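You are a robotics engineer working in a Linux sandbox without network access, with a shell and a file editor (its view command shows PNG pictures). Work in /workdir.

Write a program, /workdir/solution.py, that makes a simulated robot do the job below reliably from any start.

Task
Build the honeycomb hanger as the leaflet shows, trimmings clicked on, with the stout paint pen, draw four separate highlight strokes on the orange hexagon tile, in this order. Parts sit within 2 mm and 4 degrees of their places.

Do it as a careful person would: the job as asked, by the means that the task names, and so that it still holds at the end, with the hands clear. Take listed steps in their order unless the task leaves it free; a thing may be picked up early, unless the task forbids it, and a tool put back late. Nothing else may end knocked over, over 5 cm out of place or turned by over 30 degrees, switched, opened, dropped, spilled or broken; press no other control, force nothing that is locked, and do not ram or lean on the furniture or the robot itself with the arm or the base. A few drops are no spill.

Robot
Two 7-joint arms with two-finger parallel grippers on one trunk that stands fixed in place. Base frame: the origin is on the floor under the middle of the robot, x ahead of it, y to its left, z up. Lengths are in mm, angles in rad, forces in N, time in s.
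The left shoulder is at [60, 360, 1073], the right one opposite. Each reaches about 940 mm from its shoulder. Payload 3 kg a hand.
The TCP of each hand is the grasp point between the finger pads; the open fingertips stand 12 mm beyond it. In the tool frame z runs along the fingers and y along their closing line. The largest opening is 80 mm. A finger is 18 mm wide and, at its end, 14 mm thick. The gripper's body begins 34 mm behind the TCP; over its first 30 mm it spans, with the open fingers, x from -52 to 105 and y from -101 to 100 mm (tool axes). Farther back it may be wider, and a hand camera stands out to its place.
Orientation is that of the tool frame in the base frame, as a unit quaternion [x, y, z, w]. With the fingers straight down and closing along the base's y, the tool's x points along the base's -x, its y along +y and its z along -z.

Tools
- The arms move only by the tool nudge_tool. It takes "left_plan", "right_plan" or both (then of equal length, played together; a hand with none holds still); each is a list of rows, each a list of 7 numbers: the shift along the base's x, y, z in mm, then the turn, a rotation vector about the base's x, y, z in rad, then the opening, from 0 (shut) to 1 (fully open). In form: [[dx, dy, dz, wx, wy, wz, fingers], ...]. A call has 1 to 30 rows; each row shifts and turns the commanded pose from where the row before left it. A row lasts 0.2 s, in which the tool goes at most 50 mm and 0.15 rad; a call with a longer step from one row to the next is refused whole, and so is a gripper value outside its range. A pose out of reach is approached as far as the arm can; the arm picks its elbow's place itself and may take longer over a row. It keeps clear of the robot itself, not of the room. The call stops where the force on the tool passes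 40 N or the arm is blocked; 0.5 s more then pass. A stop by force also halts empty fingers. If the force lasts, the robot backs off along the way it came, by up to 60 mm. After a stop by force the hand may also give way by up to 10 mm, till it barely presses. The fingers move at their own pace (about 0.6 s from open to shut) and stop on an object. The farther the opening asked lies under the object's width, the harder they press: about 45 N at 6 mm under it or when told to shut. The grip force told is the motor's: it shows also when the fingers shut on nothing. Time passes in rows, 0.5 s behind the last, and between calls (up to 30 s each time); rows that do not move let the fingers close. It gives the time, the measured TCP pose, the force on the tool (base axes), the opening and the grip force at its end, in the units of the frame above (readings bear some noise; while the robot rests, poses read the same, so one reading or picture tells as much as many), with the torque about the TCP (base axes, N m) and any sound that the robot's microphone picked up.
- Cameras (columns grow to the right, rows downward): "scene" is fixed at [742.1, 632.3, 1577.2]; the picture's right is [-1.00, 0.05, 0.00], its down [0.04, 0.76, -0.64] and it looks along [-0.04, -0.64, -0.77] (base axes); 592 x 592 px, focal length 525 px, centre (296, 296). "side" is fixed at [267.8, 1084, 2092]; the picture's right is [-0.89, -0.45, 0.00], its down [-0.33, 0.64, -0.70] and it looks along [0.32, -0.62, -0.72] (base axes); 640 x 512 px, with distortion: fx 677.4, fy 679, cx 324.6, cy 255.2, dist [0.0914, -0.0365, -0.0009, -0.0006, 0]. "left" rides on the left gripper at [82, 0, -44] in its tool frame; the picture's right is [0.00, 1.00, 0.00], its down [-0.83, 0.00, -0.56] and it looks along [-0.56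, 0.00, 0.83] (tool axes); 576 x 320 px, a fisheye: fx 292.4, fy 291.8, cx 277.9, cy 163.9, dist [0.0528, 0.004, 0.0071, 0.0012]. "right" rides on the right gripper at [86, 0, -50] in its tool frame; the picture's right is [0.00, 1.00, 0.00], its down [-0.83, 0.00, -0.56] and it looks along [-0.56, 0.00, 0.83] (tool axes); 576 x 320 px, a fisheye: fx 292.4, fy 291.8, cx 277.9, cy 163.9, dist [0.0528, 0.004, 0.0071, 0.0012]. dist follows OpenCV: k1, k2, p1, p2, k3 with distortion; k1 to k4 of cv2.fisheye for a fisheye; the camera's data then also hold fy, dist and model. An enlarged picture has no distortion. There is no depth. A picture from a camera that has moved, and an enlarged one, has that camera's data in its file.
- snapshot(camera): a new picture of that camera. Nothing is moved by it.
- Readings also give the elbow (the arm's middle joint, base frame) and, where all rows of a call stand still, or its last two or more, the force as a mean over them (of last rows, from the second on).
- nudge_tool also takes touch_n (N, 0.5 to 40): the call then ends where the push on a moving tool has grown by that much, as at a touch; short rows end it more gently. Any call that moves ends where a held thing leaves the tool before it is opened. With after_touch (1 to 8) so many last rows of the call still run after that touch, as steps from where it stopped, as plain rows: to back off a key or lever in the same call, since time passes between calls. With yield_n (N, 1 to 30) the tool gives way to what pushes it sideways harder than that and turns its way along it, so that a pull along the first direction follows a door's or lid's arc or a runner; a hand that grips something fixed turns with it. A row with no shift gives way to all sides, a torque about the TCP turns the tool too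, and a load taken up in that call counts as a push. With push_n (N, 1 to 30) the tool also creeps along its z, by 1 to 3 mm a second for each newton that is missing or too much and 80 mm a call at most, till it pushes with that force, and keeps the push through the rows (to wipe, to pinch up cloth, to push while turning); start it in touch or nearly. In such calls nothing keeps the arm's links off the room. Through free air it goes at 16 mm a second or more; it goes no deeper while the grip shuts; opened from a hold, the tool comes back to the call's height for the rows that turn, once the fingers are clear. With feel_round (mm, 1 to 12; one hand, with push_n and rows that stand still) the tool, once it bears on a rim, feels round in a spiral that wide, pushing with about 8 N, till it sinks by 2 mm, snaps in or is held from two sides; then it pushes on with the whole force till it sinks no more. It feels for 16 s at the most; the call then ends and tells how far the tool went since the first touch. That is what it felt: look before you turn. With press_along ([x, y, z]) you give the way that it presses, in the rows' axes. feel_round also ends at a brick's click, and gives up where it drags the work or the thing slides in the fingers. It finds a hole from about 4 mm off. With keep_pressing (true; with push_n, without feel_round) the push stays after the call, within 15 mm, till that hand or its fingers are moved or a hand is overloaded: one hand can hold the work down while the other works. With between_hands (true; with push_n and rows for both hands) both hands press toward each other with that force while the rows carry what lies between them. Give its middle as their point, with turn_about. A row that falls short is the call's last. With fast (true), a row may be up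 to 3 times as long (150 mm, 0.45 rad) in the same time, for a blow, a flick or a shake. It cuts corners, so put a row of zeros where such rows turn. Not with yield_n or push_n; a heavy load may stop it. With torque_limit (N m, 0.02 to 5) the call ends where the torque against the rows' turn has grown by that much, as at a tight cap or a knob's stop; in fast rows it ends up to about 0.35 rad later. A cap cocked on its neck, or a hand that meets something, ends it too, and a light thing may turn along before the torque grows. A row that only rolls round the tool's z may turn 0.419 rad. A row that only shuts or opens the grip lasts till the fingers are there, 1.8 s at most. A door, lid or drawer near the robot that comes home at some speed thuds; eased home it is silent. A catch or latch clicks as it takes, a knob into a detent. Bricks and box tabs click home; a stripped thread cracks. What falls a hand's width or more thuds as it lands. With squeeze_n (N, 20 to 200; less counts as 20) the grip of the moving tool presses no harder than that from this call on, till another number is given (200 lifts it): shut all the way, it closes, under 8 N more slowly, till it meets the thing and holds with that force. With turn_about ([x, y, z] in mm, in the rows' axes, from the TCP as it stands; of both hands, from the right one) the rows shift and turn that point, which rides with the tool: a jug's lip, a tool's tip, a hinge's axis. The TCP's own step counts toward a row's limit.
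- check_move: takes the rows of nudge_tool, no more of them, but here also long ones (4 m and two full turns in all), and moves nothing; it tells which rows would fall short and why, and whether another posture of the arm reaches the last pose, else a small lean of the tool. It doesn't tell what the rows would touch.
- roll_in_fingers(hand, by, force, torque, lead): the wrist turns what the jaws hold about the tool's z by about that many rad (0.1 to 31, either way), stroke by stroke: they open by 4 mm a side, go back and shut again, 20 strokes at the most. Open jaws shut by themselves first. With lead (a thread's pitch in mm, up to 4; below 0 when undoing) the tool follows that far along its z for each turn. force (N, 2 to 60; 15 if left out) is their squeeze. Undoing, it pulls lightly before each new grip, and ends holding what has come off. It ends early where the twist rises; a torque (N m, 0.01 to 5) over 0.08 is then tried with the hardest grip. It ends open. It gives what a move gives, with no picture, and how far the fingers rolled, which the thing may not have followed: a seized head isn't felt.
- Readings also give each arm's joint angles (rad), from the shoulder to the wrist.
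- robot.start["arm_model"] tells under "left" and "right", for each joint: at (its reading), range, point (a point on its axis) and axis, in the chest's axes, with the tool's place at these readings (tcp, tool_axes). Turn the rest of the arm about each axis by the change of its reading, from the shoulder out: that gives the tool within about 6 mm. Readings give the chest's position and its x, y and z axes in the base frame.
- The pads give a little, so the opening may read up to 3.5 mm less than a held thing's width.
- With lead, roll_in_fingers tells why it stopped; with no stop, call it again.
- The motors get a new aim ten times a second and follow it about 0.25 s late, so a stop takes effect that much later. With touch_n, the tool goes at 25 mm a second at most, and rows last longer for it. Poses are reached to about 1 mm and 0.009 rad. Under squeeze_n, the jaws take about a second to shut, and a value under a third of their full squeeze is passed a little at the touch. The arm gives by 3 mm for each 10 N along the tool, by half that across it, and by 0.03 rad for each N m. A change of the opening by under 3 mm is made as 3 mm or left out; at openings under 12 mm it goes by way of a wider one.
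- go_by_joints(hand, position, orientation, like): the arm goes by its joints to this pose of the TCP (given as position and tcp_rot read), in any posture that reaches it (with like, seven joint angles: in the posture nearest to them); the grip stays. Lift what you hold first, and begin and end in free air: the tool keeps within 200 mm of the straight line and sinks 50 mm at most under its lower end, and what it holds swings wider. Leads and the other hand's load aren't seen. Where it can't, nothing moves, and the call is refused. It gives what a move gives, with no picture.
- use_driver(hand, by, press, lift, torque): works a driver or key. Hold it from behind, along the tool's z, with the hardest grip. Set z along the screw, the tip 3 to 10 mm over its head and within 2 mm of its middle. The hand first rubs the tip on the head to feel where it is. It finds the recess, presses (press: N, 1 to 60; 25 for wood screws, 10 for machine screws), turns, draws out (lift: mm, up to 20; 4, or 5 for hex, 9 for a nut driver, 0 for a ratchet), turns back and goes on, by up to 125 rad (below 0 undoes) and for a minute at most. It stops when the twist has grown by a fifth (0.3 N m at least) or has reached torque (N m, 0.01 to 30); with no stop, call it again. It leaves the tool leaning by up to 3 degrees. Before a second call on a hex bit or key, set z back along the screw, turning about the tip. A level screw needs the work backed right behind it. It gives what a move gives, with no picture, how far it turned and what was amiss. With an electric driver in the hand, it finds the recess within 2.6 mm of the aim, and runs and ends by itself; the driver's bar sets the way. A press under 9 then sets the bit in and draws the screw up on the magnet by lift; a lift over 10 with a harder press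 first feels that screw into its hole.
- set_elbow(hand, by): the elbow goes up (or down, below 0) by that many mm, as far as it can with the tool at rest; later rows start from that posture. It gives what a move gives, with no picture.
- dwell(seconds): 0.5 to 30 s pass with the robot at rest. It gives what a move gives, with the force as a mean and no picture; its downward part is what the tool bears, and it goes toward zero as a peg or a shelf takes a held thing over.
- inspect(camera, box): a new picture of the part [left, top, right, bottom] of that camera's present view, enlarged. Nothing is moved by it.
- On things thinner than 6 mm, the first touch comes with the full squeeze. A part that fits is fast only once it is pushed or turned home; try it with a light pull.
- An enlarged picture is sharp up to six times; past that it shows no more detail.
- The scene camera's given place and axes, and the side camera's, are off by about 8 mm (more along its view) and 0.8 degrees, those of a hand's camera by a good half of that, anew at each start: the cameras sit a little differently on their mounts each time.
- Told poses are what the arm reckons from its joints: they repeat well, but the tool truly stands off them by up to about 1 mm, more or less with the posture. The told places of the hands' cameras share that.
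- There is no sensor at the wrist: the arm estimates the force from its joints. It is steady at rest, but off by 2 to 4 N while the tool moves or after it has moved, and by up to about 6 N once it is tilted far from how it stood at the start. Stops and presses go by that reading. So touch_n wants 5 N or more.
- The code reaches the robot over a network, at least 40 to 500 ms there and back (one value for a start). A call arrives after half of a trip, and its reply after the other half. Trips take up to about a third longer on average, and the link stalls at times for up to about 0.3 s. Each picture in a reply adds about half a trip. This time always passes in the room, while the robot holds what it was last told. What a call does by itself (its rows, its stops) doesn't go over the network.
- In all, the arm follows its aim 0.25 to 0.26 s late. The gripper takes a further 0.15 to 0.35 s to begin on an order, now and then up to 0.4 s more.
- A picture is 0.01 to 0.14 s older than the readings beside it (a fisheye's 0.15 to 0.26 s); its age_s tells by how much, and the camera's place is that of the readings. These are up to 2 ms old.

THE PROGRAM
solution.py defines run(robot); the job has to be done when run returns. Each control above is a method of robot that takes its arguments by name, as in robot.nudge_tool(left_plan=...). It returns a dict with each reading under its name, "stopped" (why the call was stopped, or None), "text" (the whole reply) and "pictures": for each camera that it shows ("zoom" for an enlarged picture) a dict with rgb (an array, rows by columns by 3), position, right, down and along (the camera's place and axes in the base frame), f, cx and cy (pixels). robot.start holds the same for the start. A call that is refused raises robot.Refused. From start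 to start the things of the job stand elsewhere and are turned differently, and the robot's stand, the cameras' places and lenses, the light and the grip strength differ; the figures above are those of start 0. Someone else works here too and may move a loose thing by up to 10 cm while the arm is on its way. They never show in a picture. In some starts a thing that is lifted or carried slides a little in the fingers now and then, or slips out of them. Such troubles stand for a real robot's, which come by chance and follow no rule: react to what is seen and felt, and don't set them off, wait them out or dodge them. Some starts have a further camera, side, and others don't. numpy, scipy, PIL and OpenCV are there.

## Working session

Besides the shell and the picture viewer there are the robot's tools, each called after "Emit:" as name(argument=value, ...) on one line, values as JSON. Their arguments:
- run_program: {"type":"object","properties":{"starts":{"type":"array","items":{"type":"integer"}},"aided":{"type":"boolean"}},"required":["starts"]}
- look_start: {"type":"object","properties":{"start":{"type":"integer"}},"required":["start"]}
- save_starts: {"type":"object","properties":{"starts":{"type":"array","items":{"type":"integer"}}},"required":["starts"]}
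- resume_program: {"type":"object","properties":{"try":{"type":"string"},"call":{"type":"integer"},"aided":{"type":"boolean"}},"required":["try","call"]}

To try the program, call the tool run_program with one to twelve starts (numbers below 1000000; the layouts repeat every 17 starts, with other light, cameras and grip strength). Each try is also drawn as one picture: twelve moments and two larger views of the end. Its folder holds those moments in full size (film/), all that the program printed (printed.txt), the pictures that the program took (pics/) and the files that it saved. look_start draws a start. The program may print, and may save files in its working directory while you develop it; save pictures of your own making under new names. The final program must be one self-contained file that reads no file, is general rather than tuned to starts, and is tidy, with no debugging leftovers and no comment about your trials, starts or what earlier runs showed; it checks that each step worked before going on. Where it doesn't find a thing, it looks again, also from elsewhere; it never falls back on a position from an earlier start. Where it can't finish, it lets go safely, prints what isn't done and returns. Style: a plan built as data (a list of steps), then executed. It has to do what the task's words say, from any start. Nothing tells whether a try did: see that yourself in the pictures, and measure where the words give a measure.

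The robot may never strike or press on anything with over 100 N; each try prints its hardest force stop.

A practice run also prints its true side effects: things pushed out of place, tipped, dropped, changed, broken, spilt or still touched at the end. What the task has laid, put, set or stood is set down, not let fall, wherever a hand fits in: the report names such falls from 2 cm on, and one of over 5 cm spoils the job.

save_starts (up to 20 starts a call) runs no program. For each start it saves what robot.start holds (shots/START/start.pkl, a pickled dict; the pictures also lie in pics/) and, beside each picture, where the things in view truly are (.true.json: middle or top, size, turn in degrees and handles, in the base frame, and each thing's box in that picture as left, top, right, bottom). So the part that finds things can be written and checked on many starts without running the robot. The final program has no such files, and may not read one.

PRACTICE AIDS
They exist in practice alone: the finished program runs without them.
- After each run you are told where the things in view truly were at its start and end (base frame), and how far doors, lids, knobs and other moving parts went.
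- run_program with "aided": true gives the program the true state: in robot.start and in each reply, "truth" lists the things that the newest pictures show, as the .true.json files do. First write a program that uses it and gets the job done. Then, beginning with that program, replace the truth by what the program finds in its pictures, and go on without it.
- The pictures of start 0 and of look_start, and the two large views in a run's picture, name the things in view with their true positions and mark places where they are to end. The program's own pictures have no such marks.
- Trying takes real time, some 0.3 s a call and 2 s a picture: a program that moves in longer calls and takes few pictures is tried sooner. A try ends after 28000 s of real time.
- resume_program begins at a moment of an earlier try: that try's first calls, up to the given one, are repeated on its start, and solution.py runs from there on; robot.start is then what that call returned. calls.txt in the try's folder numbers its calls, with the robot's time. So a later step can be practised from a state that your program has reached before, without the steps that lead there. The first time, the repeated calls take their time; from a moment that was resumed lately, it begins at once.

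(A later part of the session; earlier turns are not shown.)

```bash
cd /workdir; cat dev/p1_geom.py dev/p2_things.py
```

```text
"""Builds the honeycomb hanger and draws four highlight strokes on its orange tile.

Lengths are in mm, angles in rad.  A pose is a 4 x 4 matrix in the base frame.
"""
import copy
import functools
import itertools
from typing import Callable, NamedTuple

import cv2
import numpy as np
from scipy import ndimage
from scipy.spatial import ConvexHull
from scipy.spatial.distance import cdist
from scipy.spatial.transform import Rotation

DEG = np.pi / 180


class Trouble(Exception):
    """A step did not work out; the text says why."""


# --------------------------------------------------------------------------- poses

def pose(x=0.0, y=0.0, z=0.0, yaw=0.0):
    c, s = np.cos(yaw), np.sin(yaw)
    return np.array([[c, -s, 0, x], [s, c, 0, y], [0, 0, 1, z], [0, 0, 0, 1.0]])


def twist(six):
    """The pose with this shift and rotation vector."""
    T = np.eye(4)
    T[:3, :3] = cv2.Rodrigues(np.asarray(six[3:6], float))[0]
    T[:3, 3] = six[:3]
    return T


def inv(T):
    out = np.eye(4)
    out[:3, :3] = T[:3, :3].T
    out[:3, 3] = -T[:3, :3].T @ T[:3, 3]
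    return out


def apply(T, points):
    return np.asarray(points, float) @ T[:3, :3].T + T[:3, 3]


def yaw_of(T):
    return np.arctan2(T[1, 0] - T[0, 1], T[0, 0] + T[1, 1])


def levelled(T):
    return pose(*T[:3, 3], yaw_of(T))


def lean_of(T):
    return np.arccos(np.clip(T[2, 2], -1, 1))


def wrap(angle, period=2 * np.pi):
    return (angle + period / 2) % period - period / 2


def unit(angle):
    return np.array([np.cos(angle), np.sin(angle)])


def norm(v):
    return np.linalg.norm(v, axis=-1)


# --------------------------------------------------------------------------- shapes

def ring(radius, z, centre=(0, 0), corners=32, narrow=1.0):
    """A closed polygon at height z with a corner on the x axis."""
    a = np.linspace(0, 2 * np.pi, corners + 1)
    return np.c_[centre[0] + radius * np.cos(a), centre[1] + narrow * radius * np.sin(a), np.full(len(a), z)]


def lathe(profile, **how):
    return np.vstack([ring(radius, z, **how) for radius, z in profile])


def box(xs, ys, zs):
    return np.array(list(itertools.product(xs, ys, zs)), float)


class Solid:
    """A convex body."""

    def __init__(self, points):
        self.hull = ConvexHull(points)
        self.points = np.asarray(points, float)
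        self.planes = np.unique(self.hull.equations.round(5), axis=0)

    def outline(self, eye):
        """The edges that bound it as seen from the eye, as pairs of points."""
        front = self.hull.equations @ np.r_[eye, 1] > 0
        facet, k = np.nonzero(front[:, None] & ~front[self.hull.neighbors])
        corners = self.hull.simplices
        return self.points[np.c_[corners[facet, (k + 1) % 3], corners[facet, (k + 2) % 3]]]

    def hides(self, eye, points, grow=-0.2):
        start = self.planes @ np.r_[eye, 1] - grow
        slope = (points - eye) @ self.planes[:, :3].T
        at = -start / np.where(abs(slope) < 1e-9, 1e-9, slope)
        enter = np.where(slope < 0, at, 0).max(1)
        leave = np.where(slope >= 0, at, 1).min(1)
        return enter < leave


class Shape:
    """What a thing looks like: bodies with an outline, lines on it, and bodies that only hide."""

    def __init__(self, bodies=(), lines=(), hiders=(), step=1.0):
        self.bodies = [Solid(b) for b in bodies]
        self.solids = self.bodies + [Solid(b) for b in hiders]
        self.lines = [np.stack([line[:-1], line[1:]], 1) for line in map(np.asarray, lines)]
        self.points = np.vstack([solid.points for solid in self.solids] + [line[:, 0] for line in self.lines])
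        self.step = step

    def hides(self, eye, points, grow=-0.2):
        return np.any([solid.hides(eye, points, grow) for solid in self.solids], axis=0)

    def edges(self, eye, sparse=1.0):
        """Points on the edges that the eye sees, and the edges' directions there."""
        pieces = np.concatenate(self.lines + [body.outline(eye) for body in self.bodies])
        span = pieces[:, 1] - pieces[:, 0]
        length = norm(span)
        end = np.cumsum(length)
        at = np.arange(self.step / 2, end[-1], self.step * sparse)
        k = np.searchsorted(end, at)
        along = span[k] / length[k, None]
        points = pieces[k, 1] - along * (end[k] - at)[:, None]
        seen = ~self.hides(eye, points)
        return points[seen], along[seen]


# --------------------------------------------------------------------------- the kit

TILE_RADIUS, TILE_HEIGHT, TILE_WIDTH = 31.9, 14.0, 55.3
HANGING_HOLE = (0.0, 22.0)
CELLS = {"orange": (0.0, -34.0), "teal": (-58.9, 0.0), "white": (58.9, 0.0), "top": (0.0, 34.0)}
POCKETS = ("orange", "teal", "white")
LOBE_RADIUS, POCKET_RADIUS = 42.0, 32.5
FLOOR, RIM, DECK, PEG_TOP = 6.0, 11.0, 20.0, 26.0
PEGS = {"bead": (0.0, -12.0), "bee": CELLS["teal"], "sunflower": CELLS["white"], "bow": (0.0, 44.0)}
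SEATS = {**{name: pose(*CELLS[name], FLOOR) for name in POCKETS}, **{name: pose(*at, DECK) for name, at in PEGS.items()}}
FINGERTIP, FINGER_WIDTH, FULL_GAP = 12.0, 18.0, 80.0
BITE = 5.0                              # how far the fingertips reach below the place that they pinch
TILT_RANGE = (-44 * DEG, 20 * DEG)      # beyond it the hand's body or its camera would meet the table
PEN_LENGTH, PEN_RADIUS, PEN_FOOT, STAND_HEIGHT = 125.0, 7.9, 9.0, 46.0


def hexagon(radius, z, centre=(0, 0)):
    return ring(radius, z, centre, corners=6)


def hexagon_discs(radius, top, centre=(0, 0)):
    corners = hexagon(radius * 0.7, 0, centre)[:6, :2]
    return [(*centre, radius * 0.866, top)] + [(*c, radius * 0.26, top) for c in corners]


@functools.lru_cache
def frame_shape(mounted=frozenset()):
    lines, hiders = [ring(9, DECK + 0.35, PEGS["bow"])], []
    bodies = [lathe([(1.95, RIM), (1.95, PEG_TOP - 2.2), (1.2, PEG_TOP - 1)], centre=peg, corners=16)
              for name, peg in PEGS.items() if name not in mounted]
    bodies.append(lathe([(9, RIM), (9, DECK + 0.35)], centre=PEGS["bow"]))
    for name, centre in CELLS.items():
        hiders.append(lathe([(LOBE_RADIUS, 0.5), (LOBE_RADIUS, RIM)], centre=centre, corners=6))
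        for z in (0.5, RIM):
            corners = hexagon(LOBE_RADIUS, z, centre)
            for side in np.stack([corners[:-1], corners[1:]], 1):
                if np.sum(norm(np.array(list(CELLS.values())) - side.mean(0)[:2]) < LOBE_RADIUS) == 1:
                    lines.append(side * 0.88 + side[::-1] * 0.12)
        if name in mounted:
            bodies.append(lathe([(TILE_RADIUS, RIM + 0.3), (TILE_RADIUS, DECK)], centre=centre, corners=6))
        elif name in POCKETS:
            lines.append(hexagon(POCKET_RADIUS, RIM, centre))
    return Shape(bodies, lines, hiders, step=2.0)


def tile_shape(hole):
    body = lathe([(TILE_RADIUS, 1.0), (TILE_RADIUS, TILE_HEIGHT)], corners=6)
    return Shape([body], [hexagon(TILE_RADIUS, TILE_HEIGHT)] + 3 * [ring(2.55, TILE_HEIGHT, hole)], step=1.3)


def bead_shape():
    return Shape([lathe([(6, 0), (7.5, 2), (7.5, 10), (4, 14)])], [ring(7.5, 10), ring(4, 14)], step=0.5)


def sunflower_shape():
    radius = np.tile([14.2, 15.7, 16.9, 18, 18.9, 18, 16.9, 15.7], 11)[:81]
    angle = (np.arange(81) / 8 - 0.5) * np.pi / 5
    petals = np.c_[radius * np.cos(angle), radius * np.sin(angle), np.full(81, 3.3)]
    underside = [petals * [1, 1, 0], ring(7.45, 0), ring(2.1, 0)]
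    return Shape([lathe([(7.45, 3.3), (7.45, 12.6), (5.4, 15)])], [petals] + underside,
                 [lathe([(19.6, 0), (19.6, 3.1)], corners=16)], step=0.8)


def bee_shape():
    length, width, waist, dome = 15.9, 8.35, 9.1, 4.8
    back = [(length * np.cos(a), waist + dome * np.sin(a)) for a in np.linspace(0, 1.45, 6)]
    arc = np.linspace(0, np.pi, 13)
    stripes = []
    for x in (-11.5, -7.4, -3.85, 3.85, 7.15, 10.5):
        size = np.sqrt(1 - (x / length) ** 2)
        stripes.append(np.c_[np.full(15, x), np.r_[1, np.cos(arc), -1] * width * size,
                             np.r_[0.5, waist + dome * size * np.sin(arc), 0.5]])
    wing = apply(pose(-1, 4.8, 0, -0.49), lathe([(7.5, 13.3), (7.5, 14.6)], narrow=0.48, corners=24))
    return Shape([lathe([(length, 0)] + back, narrow=width / length), wing, wing * [1, -1, 1]], stripes, step=0.8)


@functools.lru_cache
def bow_shape(narrow=1.0):
    """The bow is soft: a grip across its knot narrows it."""
    x = np.array([9, 13.7, 17.6, 20.9, 25.5, 27.8, 29, 28.2, 25.9])
    z = np.array([10.3, 12.85, 14.5, 14.6, 13.9, 12, 8.5, 5, 2.4])
    half = np.array([7.6, 9.1, 9.95, 10.55, 11.35, 11.8, 12, 11.8, 11.5])
    hems = [np.c_[x, y, z] for y in (half, -half)]
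    stripes = [np.c_[x, y + 0 * x, z][4 * (abs(y) > 9):] for y in (-10, -5, 0, 5, 10)]
    checks = [box([x], ys, [z]) for x, z in ((17.6, 14.5), (25.96, 13.5), (28.85, 7.85)) for ys in ((-9.5, -5.3), (0.3, 4.7))]
    tail = np.c_[[3.5, 16.15, 18.9, 26.75, 15.9], [-10, -35, -27.1, -27.5, -14], np.full(5, 3.8)]
    loop = np.vstack(hems + [box([6], [-3, 3], [7, 9]), box([20], [-10, 10], [1.2])])
    both = [np.array([side, narrow, 1]) for side in (1, -1)]
    lines = [line * side for line in hems + stripes + checks + [tail] for side in both]
    return Shape([lathe([(8.05, 2), (8.05, 12.4), (5.1, 16.6)], narrow=narrow)], lines + [ring(5.1, 16.6, narrow=narrow)],
                 [loop * side for side in both], step=0.9)


def pen_shape():
    nib = lathe([(0.5, 0), (1, 0.6), (1, 4.5)], corners=12)
    holder = lathe([(1.5, 4.4), (4.7, 14.3), (4.7, 22.5)])
    neck = lathe([(6.5, 22), (PEN_RADIUS, 23.4), (PEN_RADIUS, 49.2)])
    label = lathe([(7.5, 49), (7.5, 112.2)])
    cap = lathe([(PEN_RADIUS, 112), (PEN_RADIUS, PEN_LENGTH - 1), (7, PEN_LENGTH)])
    return Shape([nib, holder, neck, label, cap], [ring(7.7, 49.2), ring(PEN_RADIUS, 112), ring(7, PEN_LENGTH)], step=1.2)


def stand_shape():
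    corner = [(24 + 6 * np.cos(a), 24 + 6 * np.sin(a), 0) for a in np.linspace(0, np.pi / 2, 5)]
    rim = np.vstack([apply(pose(yaw=k * np.pi / 2), corner) for k in range(4)] + [corner[:1]])
    top = rim + [0, 0, STAND_HEIGHT]
    return Shape([np.vstack([rim, top])], [top, ring(8.9, STAND_HEIGHT)], step=2.0)


class Grip(NamedTuple):
    """A way to hold a thing, in its own axes: tips is the height of the fingertips; a rough grip may tip it."""

    heading: float
    width: float
    tips: float
    x: float = 0.0
    y: float = 0.0
    tilt: float = 0.0
    rough: bool = False

    def across(self, T):
        """The line along which the fingers close on the thing at this pose."""
        return T[:3, :2] @ unit(self.heading + 90 * DEG)

    def stance(self, T):
        x, y, _ = self.across(T)
        above = FINGERTIP * np.cos(self.tilt) + FINGER_WIDTH / 2 * abs(np.sin(self.tilt)) - BITE
        return np.r_[apply(T, [self.x, self.y, self.tips + BITE]) + [0, 0, above], np.arctan2(-x, y), self.tilt]

    def pitch(self, T):
        """The tilt at which the fingers would point along the thing's own axis."""
        return np.arctan2(-T[:2, 2] @ unit(self.stance(T)[3]), T[2, 2])

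    def landing(self, T, goal):
        """The stance that brings the thing from its pose to the goal, as far as the hand can tilt over the table."""
        tilt = self.tilt + wrap(self.pitch(goal) - self.pitch(T))
        return self._replace(tilt=np.clip(tilt, min(TILT_RANGE[0], self.tilt), max(TILT_RANGE[1], self.tilt))).stance(goal)

    def gap(self):
        return min(self.width + 13, FULL_GAP)


def grips(step, width, tips, **more):
    return [Grip(heading * DEG, width, tips, **more) for heading in range(0, 360, step)]


def attitudes(leans, step):
    """Turns that tip a thing by each of these angles, towards all sides in steps of that angle."""
    return [pose(yaw=side) @ twist([0, 0, 0, lean * DEG, 0, 0]) for lean in leans
            for side in np.linspace(0, 2 * np.pi, max(1, round(360 * np.sin(lean * DEG) / step)), endpoint=False)]


class Kind:
    """A thing of the kit.

    discs: (x, y, radius, top) of upright cylinders that it fills, which reach down by depth at the most.
    period: the turn after which it looks the same (0 if round).  tumbles: the attitudes that it may fall into.
    grips serve to mount it, handles to shift it on the table, and pinches to pick it up after a fall.
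    """

    def __init__(self, title, shape, discs, period, grips=(), handles=(), pinches=(), tumbles=(), depth=np.inf):
        self.title, self.shape, self.period, self.tumbles = title, shape, period * DEG, tumbles
        self.grips, self.handles, self.pinches = grips, handles or grips, pinches or handles or grips
        discs = np.array(discs, float)
        self.radii, self.heads = discs[:, 2], discs[:, [0, 1, 3]]
        self.feet = np.c_[discs[:, :2], np.maximum(discs[:, 3] - depth, 0)]
        self.radius, self.height = max(norm(discs[:, :2]) + self.radii), discs[:, 3].max()
        self.hull = np.vstack([ring(r, z, (x, y), corners=6) for x, y, r, top in discs for z in (0, top)])

    def discs(self, T):
        """Upright cylinders (x, y, lowest z, radius, highest z) that hold it at this pose."""
        feet, heads = apply(T, self.feet), apply(T, self.heads)
        slant = self.radii * np.sin(lean_of(T))
        return np.c_[(feet + heads)[:, :2] / 2, np.minimum(feet, heads)[:, 2] - slant,
                     self.radii + norm((heads - feet)[:, :2]) / 2, np.maximum(feet, heads)[:, 2] + slant]

    def middle(self, T):
        return apply(T, [0, 0, self.height / 2])


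def tile_kind(colour, hole, period):
    pinches = [Grip(heading, TILE_WIDTH, tips, *aside * unit(heading), rough=True)
               for heading in np.arange(0, 360, 60) * DEG for aside in (0, -9, 9) for tips in (2.0, 5.0, 8.0)]
    return Kind(colour + " tile", tile_shape(hole), hexagon_discs(TILE_RADIUS, TILE_HEIGHT), period,
                grips(60, TILE_WIDTH, 7.2), grips(60, TILE_WIDTH, 2.5), pinches, attitudes(range(0, 51, 10), 10))


def frame_handles(filled):
    """The outer walls of the empty pockets, and the tiles in the others."""
    handles = []
    for name in POCKETS:
        if name in filled:
            handles += grips(60, TILE_WIDTH, RIM + 2, x=CELLS[name][0], y=CELLS[name][1])
            continue
        for out in np.arange(30, 360, 60) * DEG:
            x, y = CELLS[name] + 0.433 * (LOBE_RADIUS + POCKET_RADIUS) * unit(out)
            if np.sum(norm(np.array(list(CELLS.values())) - (x, y)) < LOBE_RADIUS) == 1:
                handles += [Grip(out + side * 90 * DEG, 8.2, FLOOR + 1.8, x, y) for side in (1, -1)]
    return handles


FRAME_DISCS = (sum((hexagon_discs(LOBE_RADIUS, RIM, centre) for centre in CELLS.values()), [])
               + [(*peg, 3, PEG_TOP) for peg in PEGS.values()] + [(*PEGS["bow"], 9, DECK), (0, 88, 22, 9)])
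BOW_DISCS = [(0, 0, 8, 16)] + [(side * x, y, radius, top) for side in (1, -1) for x, y, radius, top in
                               [(18, 0, 11, 15), (24, 7, 6, 15), (24, -7, 6, 15), (10, -17, 7, 4), (18, -27, 9, 4)]]
BOW_LOOPS = [Grip((end + skew) * DEG, 24 + abs(skew) / 2, 5.8, x, rough=True)
             for end in (0, 180) for skew in (-20, 0, 20) for x in (-19, 19)]
STAND_DISCS = [(x, y, 15, STAND_HEIGHT) for x in (-17, 0, 17) for y in (-17, 0, 17)]
PEN_TIPS = 92.0
PEN_DISCS = [(0, 0, PEN_RADIUS + 3, top) for top in np.arange(1, 11) * PEN_LENGTH / 10]
PEN_PINCHES = [Grip(side * 90 * DEG, 2 * PEN_RADIUS, tips) for side in (1, -1) for tips in (PEN_TIPS, 77, 62, 47, 32)]
PEN_LYING = pose(z=PEN_RADIUS) @ twist([0, 0, 0, 90 * DEG, 0, 0]) @ pose(z=-PEN_LENGTH / 2)
ANY_WAY_UP = attitudes(range(0, 181, 18), 18)

KINDS = {
    "frame": Kind("frame", frame_shape(), FRAME_DISCS, 360),
    "orange": tile_kind("orange", HANGING_HOLE, 360),
    "white": tile_kind("white", (0, 0), 60),
    "teal": tile_kind("teal", (0, 0), 60),
    "bead": Kind("red bead", bead_shape(), [(0, 0, 7.5, 14)], 0, grips(20, 15, 2.5),
                 pinches=grips(15, 15, 2.5, rough=True), tumbles=ANY_WAY_UP),
    "sunflower": Kind("sunflower", sunflower_shape(), [(0, 0, 19, 3.3), (0, 0, 7.5, 15)], 36, grips(18, 15, 4.8),
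                      pinches=grips(18, 15, 4.8) + grips(18, 37, -3.0, rough=True), tumbles=ANY_WAY_UP),
    "bee": Kind("bee", bee_shape(), [(0, 0, 9.5, 15), (-8, 0, 8, 14), (8, 0, 8, 14)], 360, grips(180, 17, 2.5),
                grips(180, 17, 2.5) + grips(18, 32, 2.5, rough=True), tumbles=ANY_WAY_UP),
    "bow": Kind("bow", bow_shape(), BOW_DISCS, 360, grips(180, 16, 5.8),
                grips(180, 16, 5.8) + grips(18, 63, 5.8, rough=True) + BOW_LOOPS, tumbles=attitudes(range(0, 61, 12), 12)),
    "stand": Kind("pen stand", stand_shape(), STAND_DISCS, 90, grips(20, 2 * PEN_RADIUS, PEN_FOOT + PEN_TIPS),
                  pinches=grips(90, 60, 28)),
    "pen": Kind("pen", pen_shape(), PEN_DISCS, 0, grips(20, 2 * PEN_RADIUS, PEN_TIPS), pinches=PEN_PINCHES,
                tumbles=attitudes(range(50, 131, 8), 4), depth=PEN_LENGTH / 10),
}
```

```bash
cd /workdir; cat dev/p3_vision.py dev/p3b_chart.py dev/p4_hand.py
```

```text
# --------------------------------------------------------------------------- seeing

class View:
    """An enlarged picture of a hand's camera, with the true place of that camera."""

    def __init__(self, picture, tool, camera, hiders=()):
        self.rgb = picture["rgb"]
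        self.f, self.centre = picture["f"], np.array([picture["cx"], picture["cy"]]) - 0.5
        self.size = np.array(self.rgb.shape[1::-1])
        self.tool, self.camera = tool, camera
        self.hiders = list(hiders)
        self.tone = cv2.GaussianBlur(np.log(self.rgb.astype(np.float32) + 30), (0, 0), 0.9)

    def pixels(self, points):
        q = apply(inv(self.camera), points)
        return self.centre + self.f * q[..., :2] / np.maximum(q[..., 2:], 1)

    def on_plane(self, pixels, z):
        rays = np.append((pixels - self.centre) / self.f, np.ones_like(pixels[..., :1]), -1) @ self.camera[:3, :3].T
        return self.camera[:3, 3] + rays * (z - self.camera[2, 3]) / rays[..., 2:]

    def sample(self, image, pixels):
        flat = pixels.astype(np.float32).reshape(len(pixels), -1, 2)
        values = cv2.remap(image, flat, None, cv2.INTER_LINEAR, borderMode=cv2.BORDER_REPLICATE)
        return values.reshape(pixels.shape[:-1] + image.shape[2:])

    def shows(self, points, others=()):
        """Which points lie in the picture, hidden neither by the fingers nor by the other things."""
        at = self.pixels(points)
        seen = np.all((at > 4) & (at < self.size - 5), axis=-1)
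        for shape, T in self.hiders + list(others):
            back = inv(T)
            seen &= ~shape.hides(apply(back, self.camera[:3, 3]), apply(back, points), grow=0.3)
        return seen

    def edges(self, shape, T, others=(), sparse=1.0):
        """Per visible edge point: its pixel, the normal there, how a twist of T moves it, and mm per pixel."""
        C = inv(self.camera) @ T
        points, along = shape.edges(inv(C)[:3, 3], sparse)
        seen = self.shows(apply(T, points), others) if len(points) else np.zeros(0, bool)
        points, along = points[seen], along[seen]
        q = apply(C, points)
        slope = np.zeros((len(q), 2, 3))
        slope[:, 0, 0] = slope[:, 1, 1] = 1
        slope[:, :, 2] = -q[:, :2] / q[:, 2:]
        slope = slope @ C[:3, :3] * (self.f / q[:, 2])[:, None, None]
        tangent = np.einsum("nij,nj->ni", slope, along)
        normal = tangent[:, ::-1] * [1, -1] / np.maximum(norm(tangent), 1e-9)[:, None]
        motion = np.concatenate([slope, np.cross(points[:, None], slope)], axis=2)
        return self.centre + self.f * q[:, :2] / q[:, 2:], normal, motion, q[:, 2] / self.f

    def nearest_edges(self, pixels, normal, reach):
        """How far along each normal the picture's edge lies (pixels), and whether there is one."""
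        steps = np.arange(-reach - 2, reach + 3)
        tangent = normal[:, ::-1] * [1, -1]
        strip = self.sample(self.tone, pixels[:, None, None] + steps[:, None, None] * normal[:, None, None]
                            + np.arange(-2, 3)[:, None] * tangent[:, None, None])
        across = norm((strip[:, 2:] - strip[:, :-2]).mean(2)) / 2
        lengthwise = norm(strip[:, 1:-1, -1] - strip[:, 1:-1, 0]) / 4
        before, here, after = across[:, :-2], across[:, 1:-1], across[:, 2:]
        peak = (here >= before) & (here > after) & (here > 0.014) & (here > 1.5 * lengthwise[:, 1:-1])
        best = np.argmax(peak * np.sqrt(here) * np.exp(-0.8 * (steps[2:-2] / reach) ** 2), axis=1)
        k = np.arange(len(best)), best
        fraction = 0.5 * (before[k] - after[k]) / np.minimum(before[k] - 2 * here[k] + after[k], -1e-9)
        return steps[2:-2][best] + np.clip(fraction, -1, 1), peak[k]

    def directions(self, blur):
        """The direction of the picture's edges as cosine and sine of twice their normal's angle."""
        gx, gy = (cv2.Sobel(self.tone, cv2.CV_32F, *order, scale=1 / 8) for order in ((1, 0), (0, 1)))
        xx, yy, xy = (gx * gx).sum(2), (gy * gy).sum(2), (gx * gy).sum(2)
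        return cv2.GaussianBlur(np.dstack([xx - yy, 2 * xy]) / (xx + yy + 0.035 ** 2)[..., None], (0, 0), blur)


class Sighting:
    """A fitted pose, the share of the edges that agree with it, and how many were in view."""

    def __init__(self, T, quality=0.0, count=0):
        self.pose, self.quality, self.count = T, quality, count


def refine(view, shape, T, expected, doubt, others=(), reaches=(2.5, 1.5, 1.0, 0.6, 0.4)):
    """Pulls a shape onto the picture's edges; doubt tells how far it may stand from the expected pose."""
    for reach in reaches:
        pixels, normal, motion, scale = view.edges(shape, T, others)
        if len(pixels) < 15:
            return Sighting(T)
        offset, found = view.nearest_edges(pixels, normal, max(2, int(reach / scale.mean())))
        offset, slope = offset * scale, np.einsum("ni,nij->nj", normal, motion) * scale[:, None]
        away = inv(expected) @ T
        away = np.r_[away[:3, 3], Rotation.from_matrix(away[:3, :3]).as_rotvec()]
        stiff, step = 1 / np.square(doubt), np.zeros(6)
        for _ in range(6):
            loose = max(0.3 * reach, 0.5 * scale.mean())
            weight = found / (1 + ((offset - slope @ step) / loose) ** 2) * min(1, 60 / len(pixels)) / loose ** 2
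            step = np.linalg.solve(slope.T @ (slope * weight[:, None]) + np.diag(stiff),
                                   slope.T @ (weight * offset) - stiff * away)
        T = T @ twist(step)
    agree = found & (abs(offset - slope @ step) < np.maximum(0.35, 1.1 * scale))
    return Sighting(T, agree.mean(), len(agree))


def locate(view, shape, guesses, doubt, shift=(3, 3, 0), turn=0.0, others=(), tries=3):
    """The best fit of a shape within that shift, and that turn about its own z, of one of the guesses."""
    pixels, _, _, scale = view.edges(shape, guesses[0], others)
    if len(pixels) < 15:
        return Sighting(guesses[0])
    size = norm(pixels - pixels.mean(0)).mean() * scale.mean()
    grain = max(1.0, 2 * scale.mean(), max(shift) / 12)
    field = view.directions(0.5 * grain / scale.mean())
    shifts = box(*(np.linspace(-s, s, 2 * round(s / g) + 1) for s, g in zip(shift, (grain, grain, 2 * grain))))

    def best_shift(T):
        at, normal, motion, _ = view.edges(shape, T, others, sparse=max(1, len(pixels) / 130))
        if len(at) < 8:
            return -1, T
        wanted = np.c_[normal[:, 0] ** 2 - normal[:, 1] ** 2, 2 * normal[:, 0] * normal[:, 1]]
        moved = at[:, None] + (shifts @ T[:3, :3]) @ motion[:, :, :3].transpose(0, 2, 1)
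        score = np.einsum("nsk,nk->s", view.sample(field, moved), wanted) / len(at)
        return score.max(), pose(*shifts[score.argmax()]) @ T

    peaks = []
    for guess in guesses:
        starts = [best_shift(guess @ pose(yaw=yaw)) for yaw in np.linspace(-turn, turn, 2 * round(turn * size / grain) + 1)]
        peaks += [s for k, s in enumerate(starts) if s[0] >= max(n[0] for n in starts[max(0, k - 2):k + 3])]
    reaches = grain * np.array([1.5, 1.2, 0.8, 0.6, 0.4])
    sightings = [refine(view, shape, T, T, doubt, others, reaches) for _, T in sorted(peaks, key=lambda s: -s[0])[:tries]]
    return max(sightings, key=lambda s: s.quality)


# Colours against the table's: logarithms of red to green, green to blue, and brightness.
PALETTE = {"table": (0, 0, 0), "shade": (0.02, 0.02, -0.45), "white": (0.1, 0.12, 0.28), "black": (0.1, 0.13, -0.9),
           "teal": (-0.22, 0.06, -0.15), "orange": (0.37, 0.75, -0.15), "yellow": (0.3, 1.15, -0.3),
           "red": (0.95, 0.3, -0.65), "brown": (0.42, 0.37, -0.75), "tan": (0.26, 0.39, -0.12)}

# What a thing shows from above: (colours, from radius, to radius, least and usual share of that ring).
GROUND = "table shade"
MARKS = {
    "frame": [("brown", 0, 60, 0.5, 0.95)],
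    "orange": [("orange", 0, 30, 0.25, 0.6), ("orange tan white", 0, 30, 0.5, 0.9)],
    "white": [("white", 0, 30, 0.4, 0.9), (GROUND, 40, 46, 0.2, 0.5)],
    "teal": [("teal", 0, 30, 0.4, 0.95)],
    "bead": [("red", 0, 8, 0.3, 0.85)],
    "sunflower": [("yellow orange", 9, 17, 0.4, 0.8), ("brown red", 0, 6, 0.3, 0.8)],
    "bee": [("yellow orange tan", 0, 16, 0.05, 0.2), ("black", 0, 16, 0.0, 0.04), ("white", 0, 12, 0.05, 0.2),
            (GROUND, 21, 28, 0.8, 0.97), ("table", 18, 28, 0.4, 0.75)],
    "bow": [("black", 10, 28, 0.02, 0.1), ("orange tan brown", 0, 8, 0.4, 0.85), ("black white shade", 14, 28, 0.25, 0.5),
            (GROUND + " black white", 14, 40, 0.8, 0.93)],
    "stand": [("tan", 0, 32, 0.4, 0.9)],
}
# All the colours of a thing, its most telling ones, and the least share of it that these cover from any side.
TINTS = {
    "frame": ("brown tan", "brown", 0.1),
    "orange": ("orange tan white yellow", "orange", 0.2),
    "white": ("white", "white", 0.2),
    "teal": ("teal", "teal", 0.2),
    "bead": ("red brown", "red", 0.2),
    "sunflower": ("yellow orange brown red", "yellow orange", 0.2),
    "bee": ("yellow orange tan black white", "yellow orange tan", 0.12),
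    "bow": ("black white orange tan brown", "black", 0.08),
    "stand": ("tan brown", "tan", 0.2),
    "pen": ("black white", "black", 0.1),
}


def nearest_colours(tone):
    """The palette's entries for logarithms of red, green and blue against the table's."""
    colour = tone @ np.array([[1, -1, 0], [0, 1, -1], [1 / 3, 1 / 3, 1 / 3]], np.float32).T
    return np.argmin([np.square((colour - np.float32(c)) * np.float32([1, 0.7, 0.4])).sum(-1) for c in PALETTE.values()], axis=0)


def among(colours, names):
    return np.isin(colours, [list(PALETTE).index(name) for name in names.split()])


def tinted(view, table_tone, name, T):
    """Whether a view shows a thing's telling colours where it would be at that pose."""
    mask = np.zeros(view.rgb.shape[:2], np.uint8)
    cv2.fillConvexPoly(mask, cv2.convexHull(view.pixels(apply(T, KINDS[name].shape.points)).astype(np.int32)), 1)
    _, telling, least = TINTS[name]
    return np.sum(among(nearest_colours(np.log(view.rgb[mask > 0] + 8.0) - table_tone), telling)) > least * mask.sum()


def largest(mask):
    labels, _ = ndimage.label(mask)
    return (labels == 1 + np.argmax(np.bincount(labels.ravel(), minlength=2)[1:]))


def filled(mask):
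    """The convex hull of a mask."""
    hull = np.zeros(mask.shape, np.uint8)
    if mask.any():
        cv2.fillConvexPoly(hull, cv2.convexHull(cv2.findNonZero(mask.astype(np.uint8))), 1)
    return hull > 0


class Chart:
    """A wide view laid flat on the table: the bare table, the leaflet, and the colours of the rest."""

    CELL = 1.5

    def __init__(self, view, height):
        self.view = view
        heading = stance_of(view.tool)[3]
        self.origin = pose(*view.camera[:2, 3], height, heading) @ pose(-120, -420)
        ahead, across = np.meshgrid(np.arange(0, 720, self.CELL), np.arange(0, 840, self.CELL), indexing="ij")
        self.points = apply(self.origin, np.dstack([ahead, across, 0 * ahead]))
        size, coarse = ahead.shape[::-1], self.points[::4, ::4]
        seen = view.shows(coarse.reshape(-1, 3)).reshape(coarse.shape[:2])
        seen = ndimage.minimum_filter(cv2.resize(seen.astype(np.uint8), size, interpolation=cv2.INTER_NEAREST), 9) > 0
        rgb = view.sample(view.rgb, view.pixels(self.points)).astype(np.float32)
        tone = np.log(cv2.GaussianBlur(rgb, (0, 0), 0.7) + 8)
        slope = sum(np.square(cv2.Sobel(tone, cv2.CV_32F, *order, scale=1 / 8)).sum(2) for order in ((1, 0), (0, 1)))
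        self.bare = largest(seen & (cv2.GaussianBlur(np.sqrt(slope), (0, 0), 1.5) < 0.022))
        self.table_tone = np.median(tone[self.bare], axis=0)
        weight = self.bare[::4, ::4].astype(np.float32) + 1e-4
        known = np.where(self.bare[..., None], tone, self.table_tone)[::4, ::4]
        table = cv2.GaussianBlur(known * weight[..., None], (0, 0), 7) / cv2.GaussianBlur(weight, (0, 0), 7)[..., None]
        self.colour = np.where(seen, nearest_colours(tone - cv2.resize(table, size)), -1)
        self.colour[~filled(self.bare)] = -1
        self.paper = cv2.GaussianBlur(among(self.colour, "white").astype(np.float32), (0, 0), 3) > 0.6
        labels, count = ndimage.label((self.colour >= 0) & ~self.bare)
        for k, cut in enumerate(ndimage.find_objects(labels), 1):
            mine = labels[cut] == k
            around = tuple(slice(max(0, c.start - 1), c.stop + 1) for c in cut)
            big = (self.paper[cut] & mine).sum() * self.CELL ** 2 > 4500
            cut_off = np.any(self.colour[around][ndimage.binary_dilation(labels[around] == k)] < 0)
            if not (big or cut_off and ahead[cut].max() > 520):
                self.paper[cut] &= ~mine
        self.paper &= ~self.bare
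        self.colour[filled(self.paper)] = -1

    def share(self, mask, inner, outer):
        """For each cell, the share of the ring round it that the mask covers."""
        steps = np.arange(-int(outer / self.CELL), int(outer / self.CELL) + 1) * self.CELL
        radius = np.hypot(steps, steps[:, None])
        kernel = ((radius >= inner) & (radius <= outer)).astype(np.float32)
        return cv2.filter2D(mask.astype(np.float32), -1, kernel / kernel.sum())

    def behind(self, discs):
        """The cells that upright cylinders (x, y, lowest z, radius, highest z) hide."""
        mask = np.zeros(self.colour.shape, np.uint8)
        for x, y, low, radius, high in discs:
            shadow = self.view.on_plane(self.view.pixels(lathe([(radius + 4, low), (radius + 4, high)], centre=(x, y))), self.origin[2, 3])
            cv2.fillConvexPoly(mask, cv2.convexHull((apply(inv(self.origin), shadow)[:, 1::-1] / self.CELL).astype(np.int32)), 1)
        return mask > 0

    def peak(self, score):
        best = np.unravel_index(cv2.GaussianBlur(score.astype(np.float32), (0, 0), 2).argmax(), score.shape)
        return self.points[best], score[best]

    def spot(self, name, covered):
        """Where a thing shows best, lying by itself outside the covered discs, and how well (1 at best)."""
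        score = np.ones(self.colour.shape, np.float32)
        for x, y, radius in covered:
            score[norm(self.points[..., :2] - (x, y)) < radius] = 0
        for colours, inner, outer, least, usual in MARKS[name]:
            score *= np.clip((self.share(among(self.colour, colours), inner, outer) - least) / (usual - least), 0, 1)
        return self.peak(score)

    def strays(self, name, riders, known, near):
        """The places, the likeliest first, that show colours of a thing which the known things don't account for."""
        odd = among(self.colour, " ".join(TINTS[part][0] for part in {name, *riders}))
        for other, T in known.items():
            odd &= ~(self.behind(KINDS[other].discs(T)) & among(self.colour, TINTS[other][0]))
        _, telling, least = TINTS[name]
        radius = max(KINDS[name].radius, KINDS[name].height / 4)
        score = self.share(odd, 0, radius) * np.clip(self.share(odd & among(self.colour, telling), 0, radius) / least, 0.2, 1)
        score /= 1 + (norm(self.points[..., :2] - near[:2]) / 200) ** 2
        for _ in range(3):
            point, best = self.peak(score)
            if best > 0.03:
                yield point
            score[norm(self.points[..., :2] - point[:2]) < radius + 12] = 0

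# --------------------------------------------------------------------------- the hands

FINGERS_DOWN = np.diag([-1.0, 1, -1, 1])
MOST_ROWS = 30


def tool_pose(stance):
    """A stance is (x, y, z, heading, tilt): the hand's camera faces along the heading, the fingers
    close across it, and a positive tilt points them that way."""
    return pose(*stance[:4]) @ twist([0, 0, 0, 0, -stance[4], 0]) @ FINGERS_DOWN


def stance_of(T):
    heading = np.arctan2(-T[0, 1], T[1, 1])
    return np.r_[T[:3, 3], heading, np.arctan2(T[:2, 2] @ unit(heading), -T[2, 2])]


def raised(stance, by):
    return stance + [0, 0, by, 0, 0]


def at_height(stance, z):
    return np.r_[stance[:2], z, stance[3:]]


def between(stances, step, turn):
    """The way through these stances in steps of that length and turn at the most."""
    for start, goal in zip(stances, stances[1:]):
        count = int(max(norm(goal[:3] - start[:3]) / step, norm(goal[3:] - start[3:]) / turn)) + 1
        yield from start + np.outer(np.arange(1, count + 1) / count, goal - start)


def finger_shape(gap):
    pad = box([-9.5, 9.5], [gap / 2 - 1, gap / 2 + 14], [-10, 12])
    root = np.vstack([box([-10, 10], [gap / 2 + 3, gap / 2 + 16], [-8]), box([-12, 12], [gap / 2, gap / 2 + 28], [-36])])
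    body = box([-32, 32], [-101, 101], [-34, -100])
    return Shape(hiders=[part * [1, side, 1] for part in (pad, root) for side in (1, -1)] + [body])


def pad_edges(gap):
    """The edges of the dark finger pads that the hand's camera sees."""
    edges = np.array([[(7.1, 2, 10.8), (7.1, 9, 10.8)], [(8.6, 9.5, 9.8), (8.8, 9.5, -4.5)],
                      [(9, 8.1, -6), (-7, 8.1, -6)], [(-8.2, 7, -5.9), (-8.2, 2, -5.9)]]) + [0, gap / 2, 0]
    return np.vstack([edges, edges * [1, -1, 1]])


@functools.lru_cache
def hand_balls(gap):
    """Balls (x, y, z, radius) that fill the hand with some room to spare, in the tool's axes."""
    finger = np.vstack([box([-9, 0, 9], [0, 7, 14], [FINGERTIP]), box([-9, 9], [17], [-6]),
                        box([-12, 12], [28], [-33])]) + [0, gap / 2, 0]
    underside = np.vstack([box([-22, 0, 22], np.linspace(-91, 91, 10), [-47]), box([-42], [-20, 0, 20], [-47]),
                           box([45, 70, 95], [-14, 14], [-47])])
    sized = [(finger, 0), (finger * [1, -1, 1], 0), (underside, 16), (box([0], [-66, 66], [-80]), 42),
             (box([0, 80], [0], [-85]), 42), (box([0], [0], [-130, -180, -230]), 62)]
    return np.vstack([np.c_[points, np.full(len(points), radius)] for points, radius in sized])


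def camera_pose(picture):
    T = np.eye(4)
    T[:3, :3] = Rotation.from_matrix(np.c_[picture["right"], picture["down"], picture["along"]]).as_matrix()
    T[:3, 3] = picture["position"]
    return T


class Hand:
    """One arm with its gripper and camera.  It keeps track of the pose that it was last told."""

    def __init__(self, robot, side):
        self.robot, self.side = robot, side
        self.sign = 1 if side == "left" else -1
        start = robot.start
        self.shoulder = np.add(start["chest position"], start["arm_model"][side]["point"][0] @ np.array(start["chest axes"]))
        self.clicks = 0
        self.read(start)
        self.aim = self.tool
        self.stance = self.wound(stance_of(self.tool))
        self.opening = min(1.0, self.gap / FULL_GAP + 0.01)
        self.lens = start["pictures"][side]
        self.mount = inv(self.tool) @ camera_pose(self.lens)
        self.correction, self.calibrated = np.eye(4), False
        self.settled = True

    def read(self, reply):
        self.tool = np.eye(4)
        self.tool[:3, :3] = Rotation.from_quat(reply[self.side + "_tcp_rot"]).as_matrix()
        self.tool[:3, 3] = reply[self.side + "_position"]
        self.gap = reply[self.side + "_finger_gap"]
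        self.force = np.array(reply[self.side + "_force"])
        self.stopped = reply["stopped"]
        self.clicks += any(sound in str(reply.get("heard")) for sound in ("snap", "click"))

    # ----- reach

    def bearing(self, point):
        return np.arctan2(point[1] - self.shoulder[1], point[0] - self.shoulder[0])

    def wrist_turn(self, stance):
        """How far the last joint stands from the middle of its range."""
        return wrap(stance[3] - self.bearing(stance) + self.sign * 45 * DEG)

    def wound(self, stance):
        """The same stance, its heading counted the way the wrist can turn."""
        return np.r_[stance[:3], self.bearing(stance) - self.sign * 45 * DEG + self.wrist_turn(stance), stance[4]]

    def wrist(self, stance):
        axis = np.r_[np.sin(stance[4]) * unit(stance[3]), -np.cos(stance[4])]
        knuckle = stance[:3] - 207 * axis
        inward = np.cross(axis, np.cross(self.shoulder - knuckle, axis))
        return knuckle + 88 * inward / norm(inward)

    def strain(self, stance):
        """How near a stance comes to the straight arm or to the end of the wrist's turn, which are at 1."""
        return max((norm(self.wrist(stance) - self.shoulder) - 519) / 200, abs(self.wrist_turn(stance)) / (158 * DEG))

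    def balls(self, stance, gap):
        """The hand and the forearm as (x, y, lowest z, radius)."""
        balls, wrist = hand_balls(gap), self.wrist(stance)
        forearm = wrist + np.outer(np.linspace(0, 0.35, 6), self.shoulder - wrist)
        balls = np.vstack([np.c_[apply(tool_pose(stance), balls[:, :3]), balls[:, 3]], np.c_[forearm, np.full(6, 65)]])
        balls[:, 2] -= balls[:, 3]
        return balls

    # ----- moving

    def play(self, rows, **how):
        self.read(self.robot.nudge_tool(**{self.side + "_plan": rows}, **how))

    def move(self, *stances, gap=None, step=40.0, rest=0, **how):
        """Goes through the stances.  Tells whether it got to the last one without a stop."""
        way = [self.stance, *map(self.wound, stances)]
        if gap is not None:
            self.opening = float(np.clip(gap / FULL_GAP, 0, 1))
        poses = [self.aim] + [tool_pose(stance) for stance in between(way, step, 0.13)]
        rows = [[*(T[:3, 3] - last[:3, 3]), *Rotation.from_matrix((T @ inv(last))[:3, :3]).as_rotvec(), self.opening]
                for last, T in zip(poses, poses[1:] + rest * poses[-1:])]
        for k in range(0, len(rows), MOST_ROWS):
            self.play(np.array(rows[k:k + MOST_ROWS]).tolist(), **how)
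            if self.stopped:
                break
        self.settled = rest >= 3 and not self.stopped
        self.stance, self.aim = way[-1], poses[-1]
        miss = inv(self.aim) @ self.tool
        on_course = norm(miss[:3, 3]) < 3 and np.trace(miss) > 4 - 0.025 ** 2
        if self.stopped or "touch_n" not in how and (rest or not on_course):
            self.aim, self.stance = self.tool, self.wound(stance_of(self.tool))
        return on_course and not self.stopped

    def rest(self, rows=3, **how):
        self.play(rows * [[0, 0, 0, 0, 0, 0, self.opening]], **how)
        self.settled = True

    def settle_grip(self):
        """Waits till the fingers have stopped moving."""
        for _ in range(6):
            before = self.gap
            self.rest()
            if abs(self.gap - before) < 0.25:
                break

    def grip(self, gap, **how):
        self.opening = float(np.clip(gap / FULL_GAP, 0, 1))
        self.rest(5, **how)

    # ----- looking

    def camera(self):
        return self.tool @ self.mount @ self.correction

    def fisheye_pixels(self, points):
        q = apply(inv(self.camera()), points)
        angle = np.arctan2(norm(q[:, :2]), q[:, 2])
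        bent = angle * (1 + sum(k * angle ** (2 * n + 2) for n, k in enumerate(self.lens["dist"])))
        return [self.lens["cx"], self.lens["cy"]] + self.lens["f"] * q[:, :2] * (bent / (norm(q[:, :2]) + 1e-9))[:, None]

    def look(self, points=None):
        """A picture that just holds these points, or a wide one."""
        if not self.settled:
            self.rest()
        size = np.array(self.lens["rgb"].shape[1::-1])
        middle, half = size / 2, np.array([200.0, 160.0])
        if points is not None:
            at = self.fisheye_pixels(np.asarray(points))
            middle = np.clip((at.min(0) + at.max(0)) / 2, 20, size - 20)
            half = np.clip(np.max(at.max(0) - at.min(0)) / 2, 40, 200) * np.ones(2)
            half[1] = min(half[1], middle[1], size[1] - middle[1])
        corners = np.r_[np.maximum(middle - half, 0), np.minimum(middle + half, size)]
        picture = self.robot.inspect(camera=self.side, box=[int(c) for c in corners])["pictures"]["zoom"]
        return View(picture, self.tool, self.camera(), [(finger_shape(self.gap), self.tool)])
```

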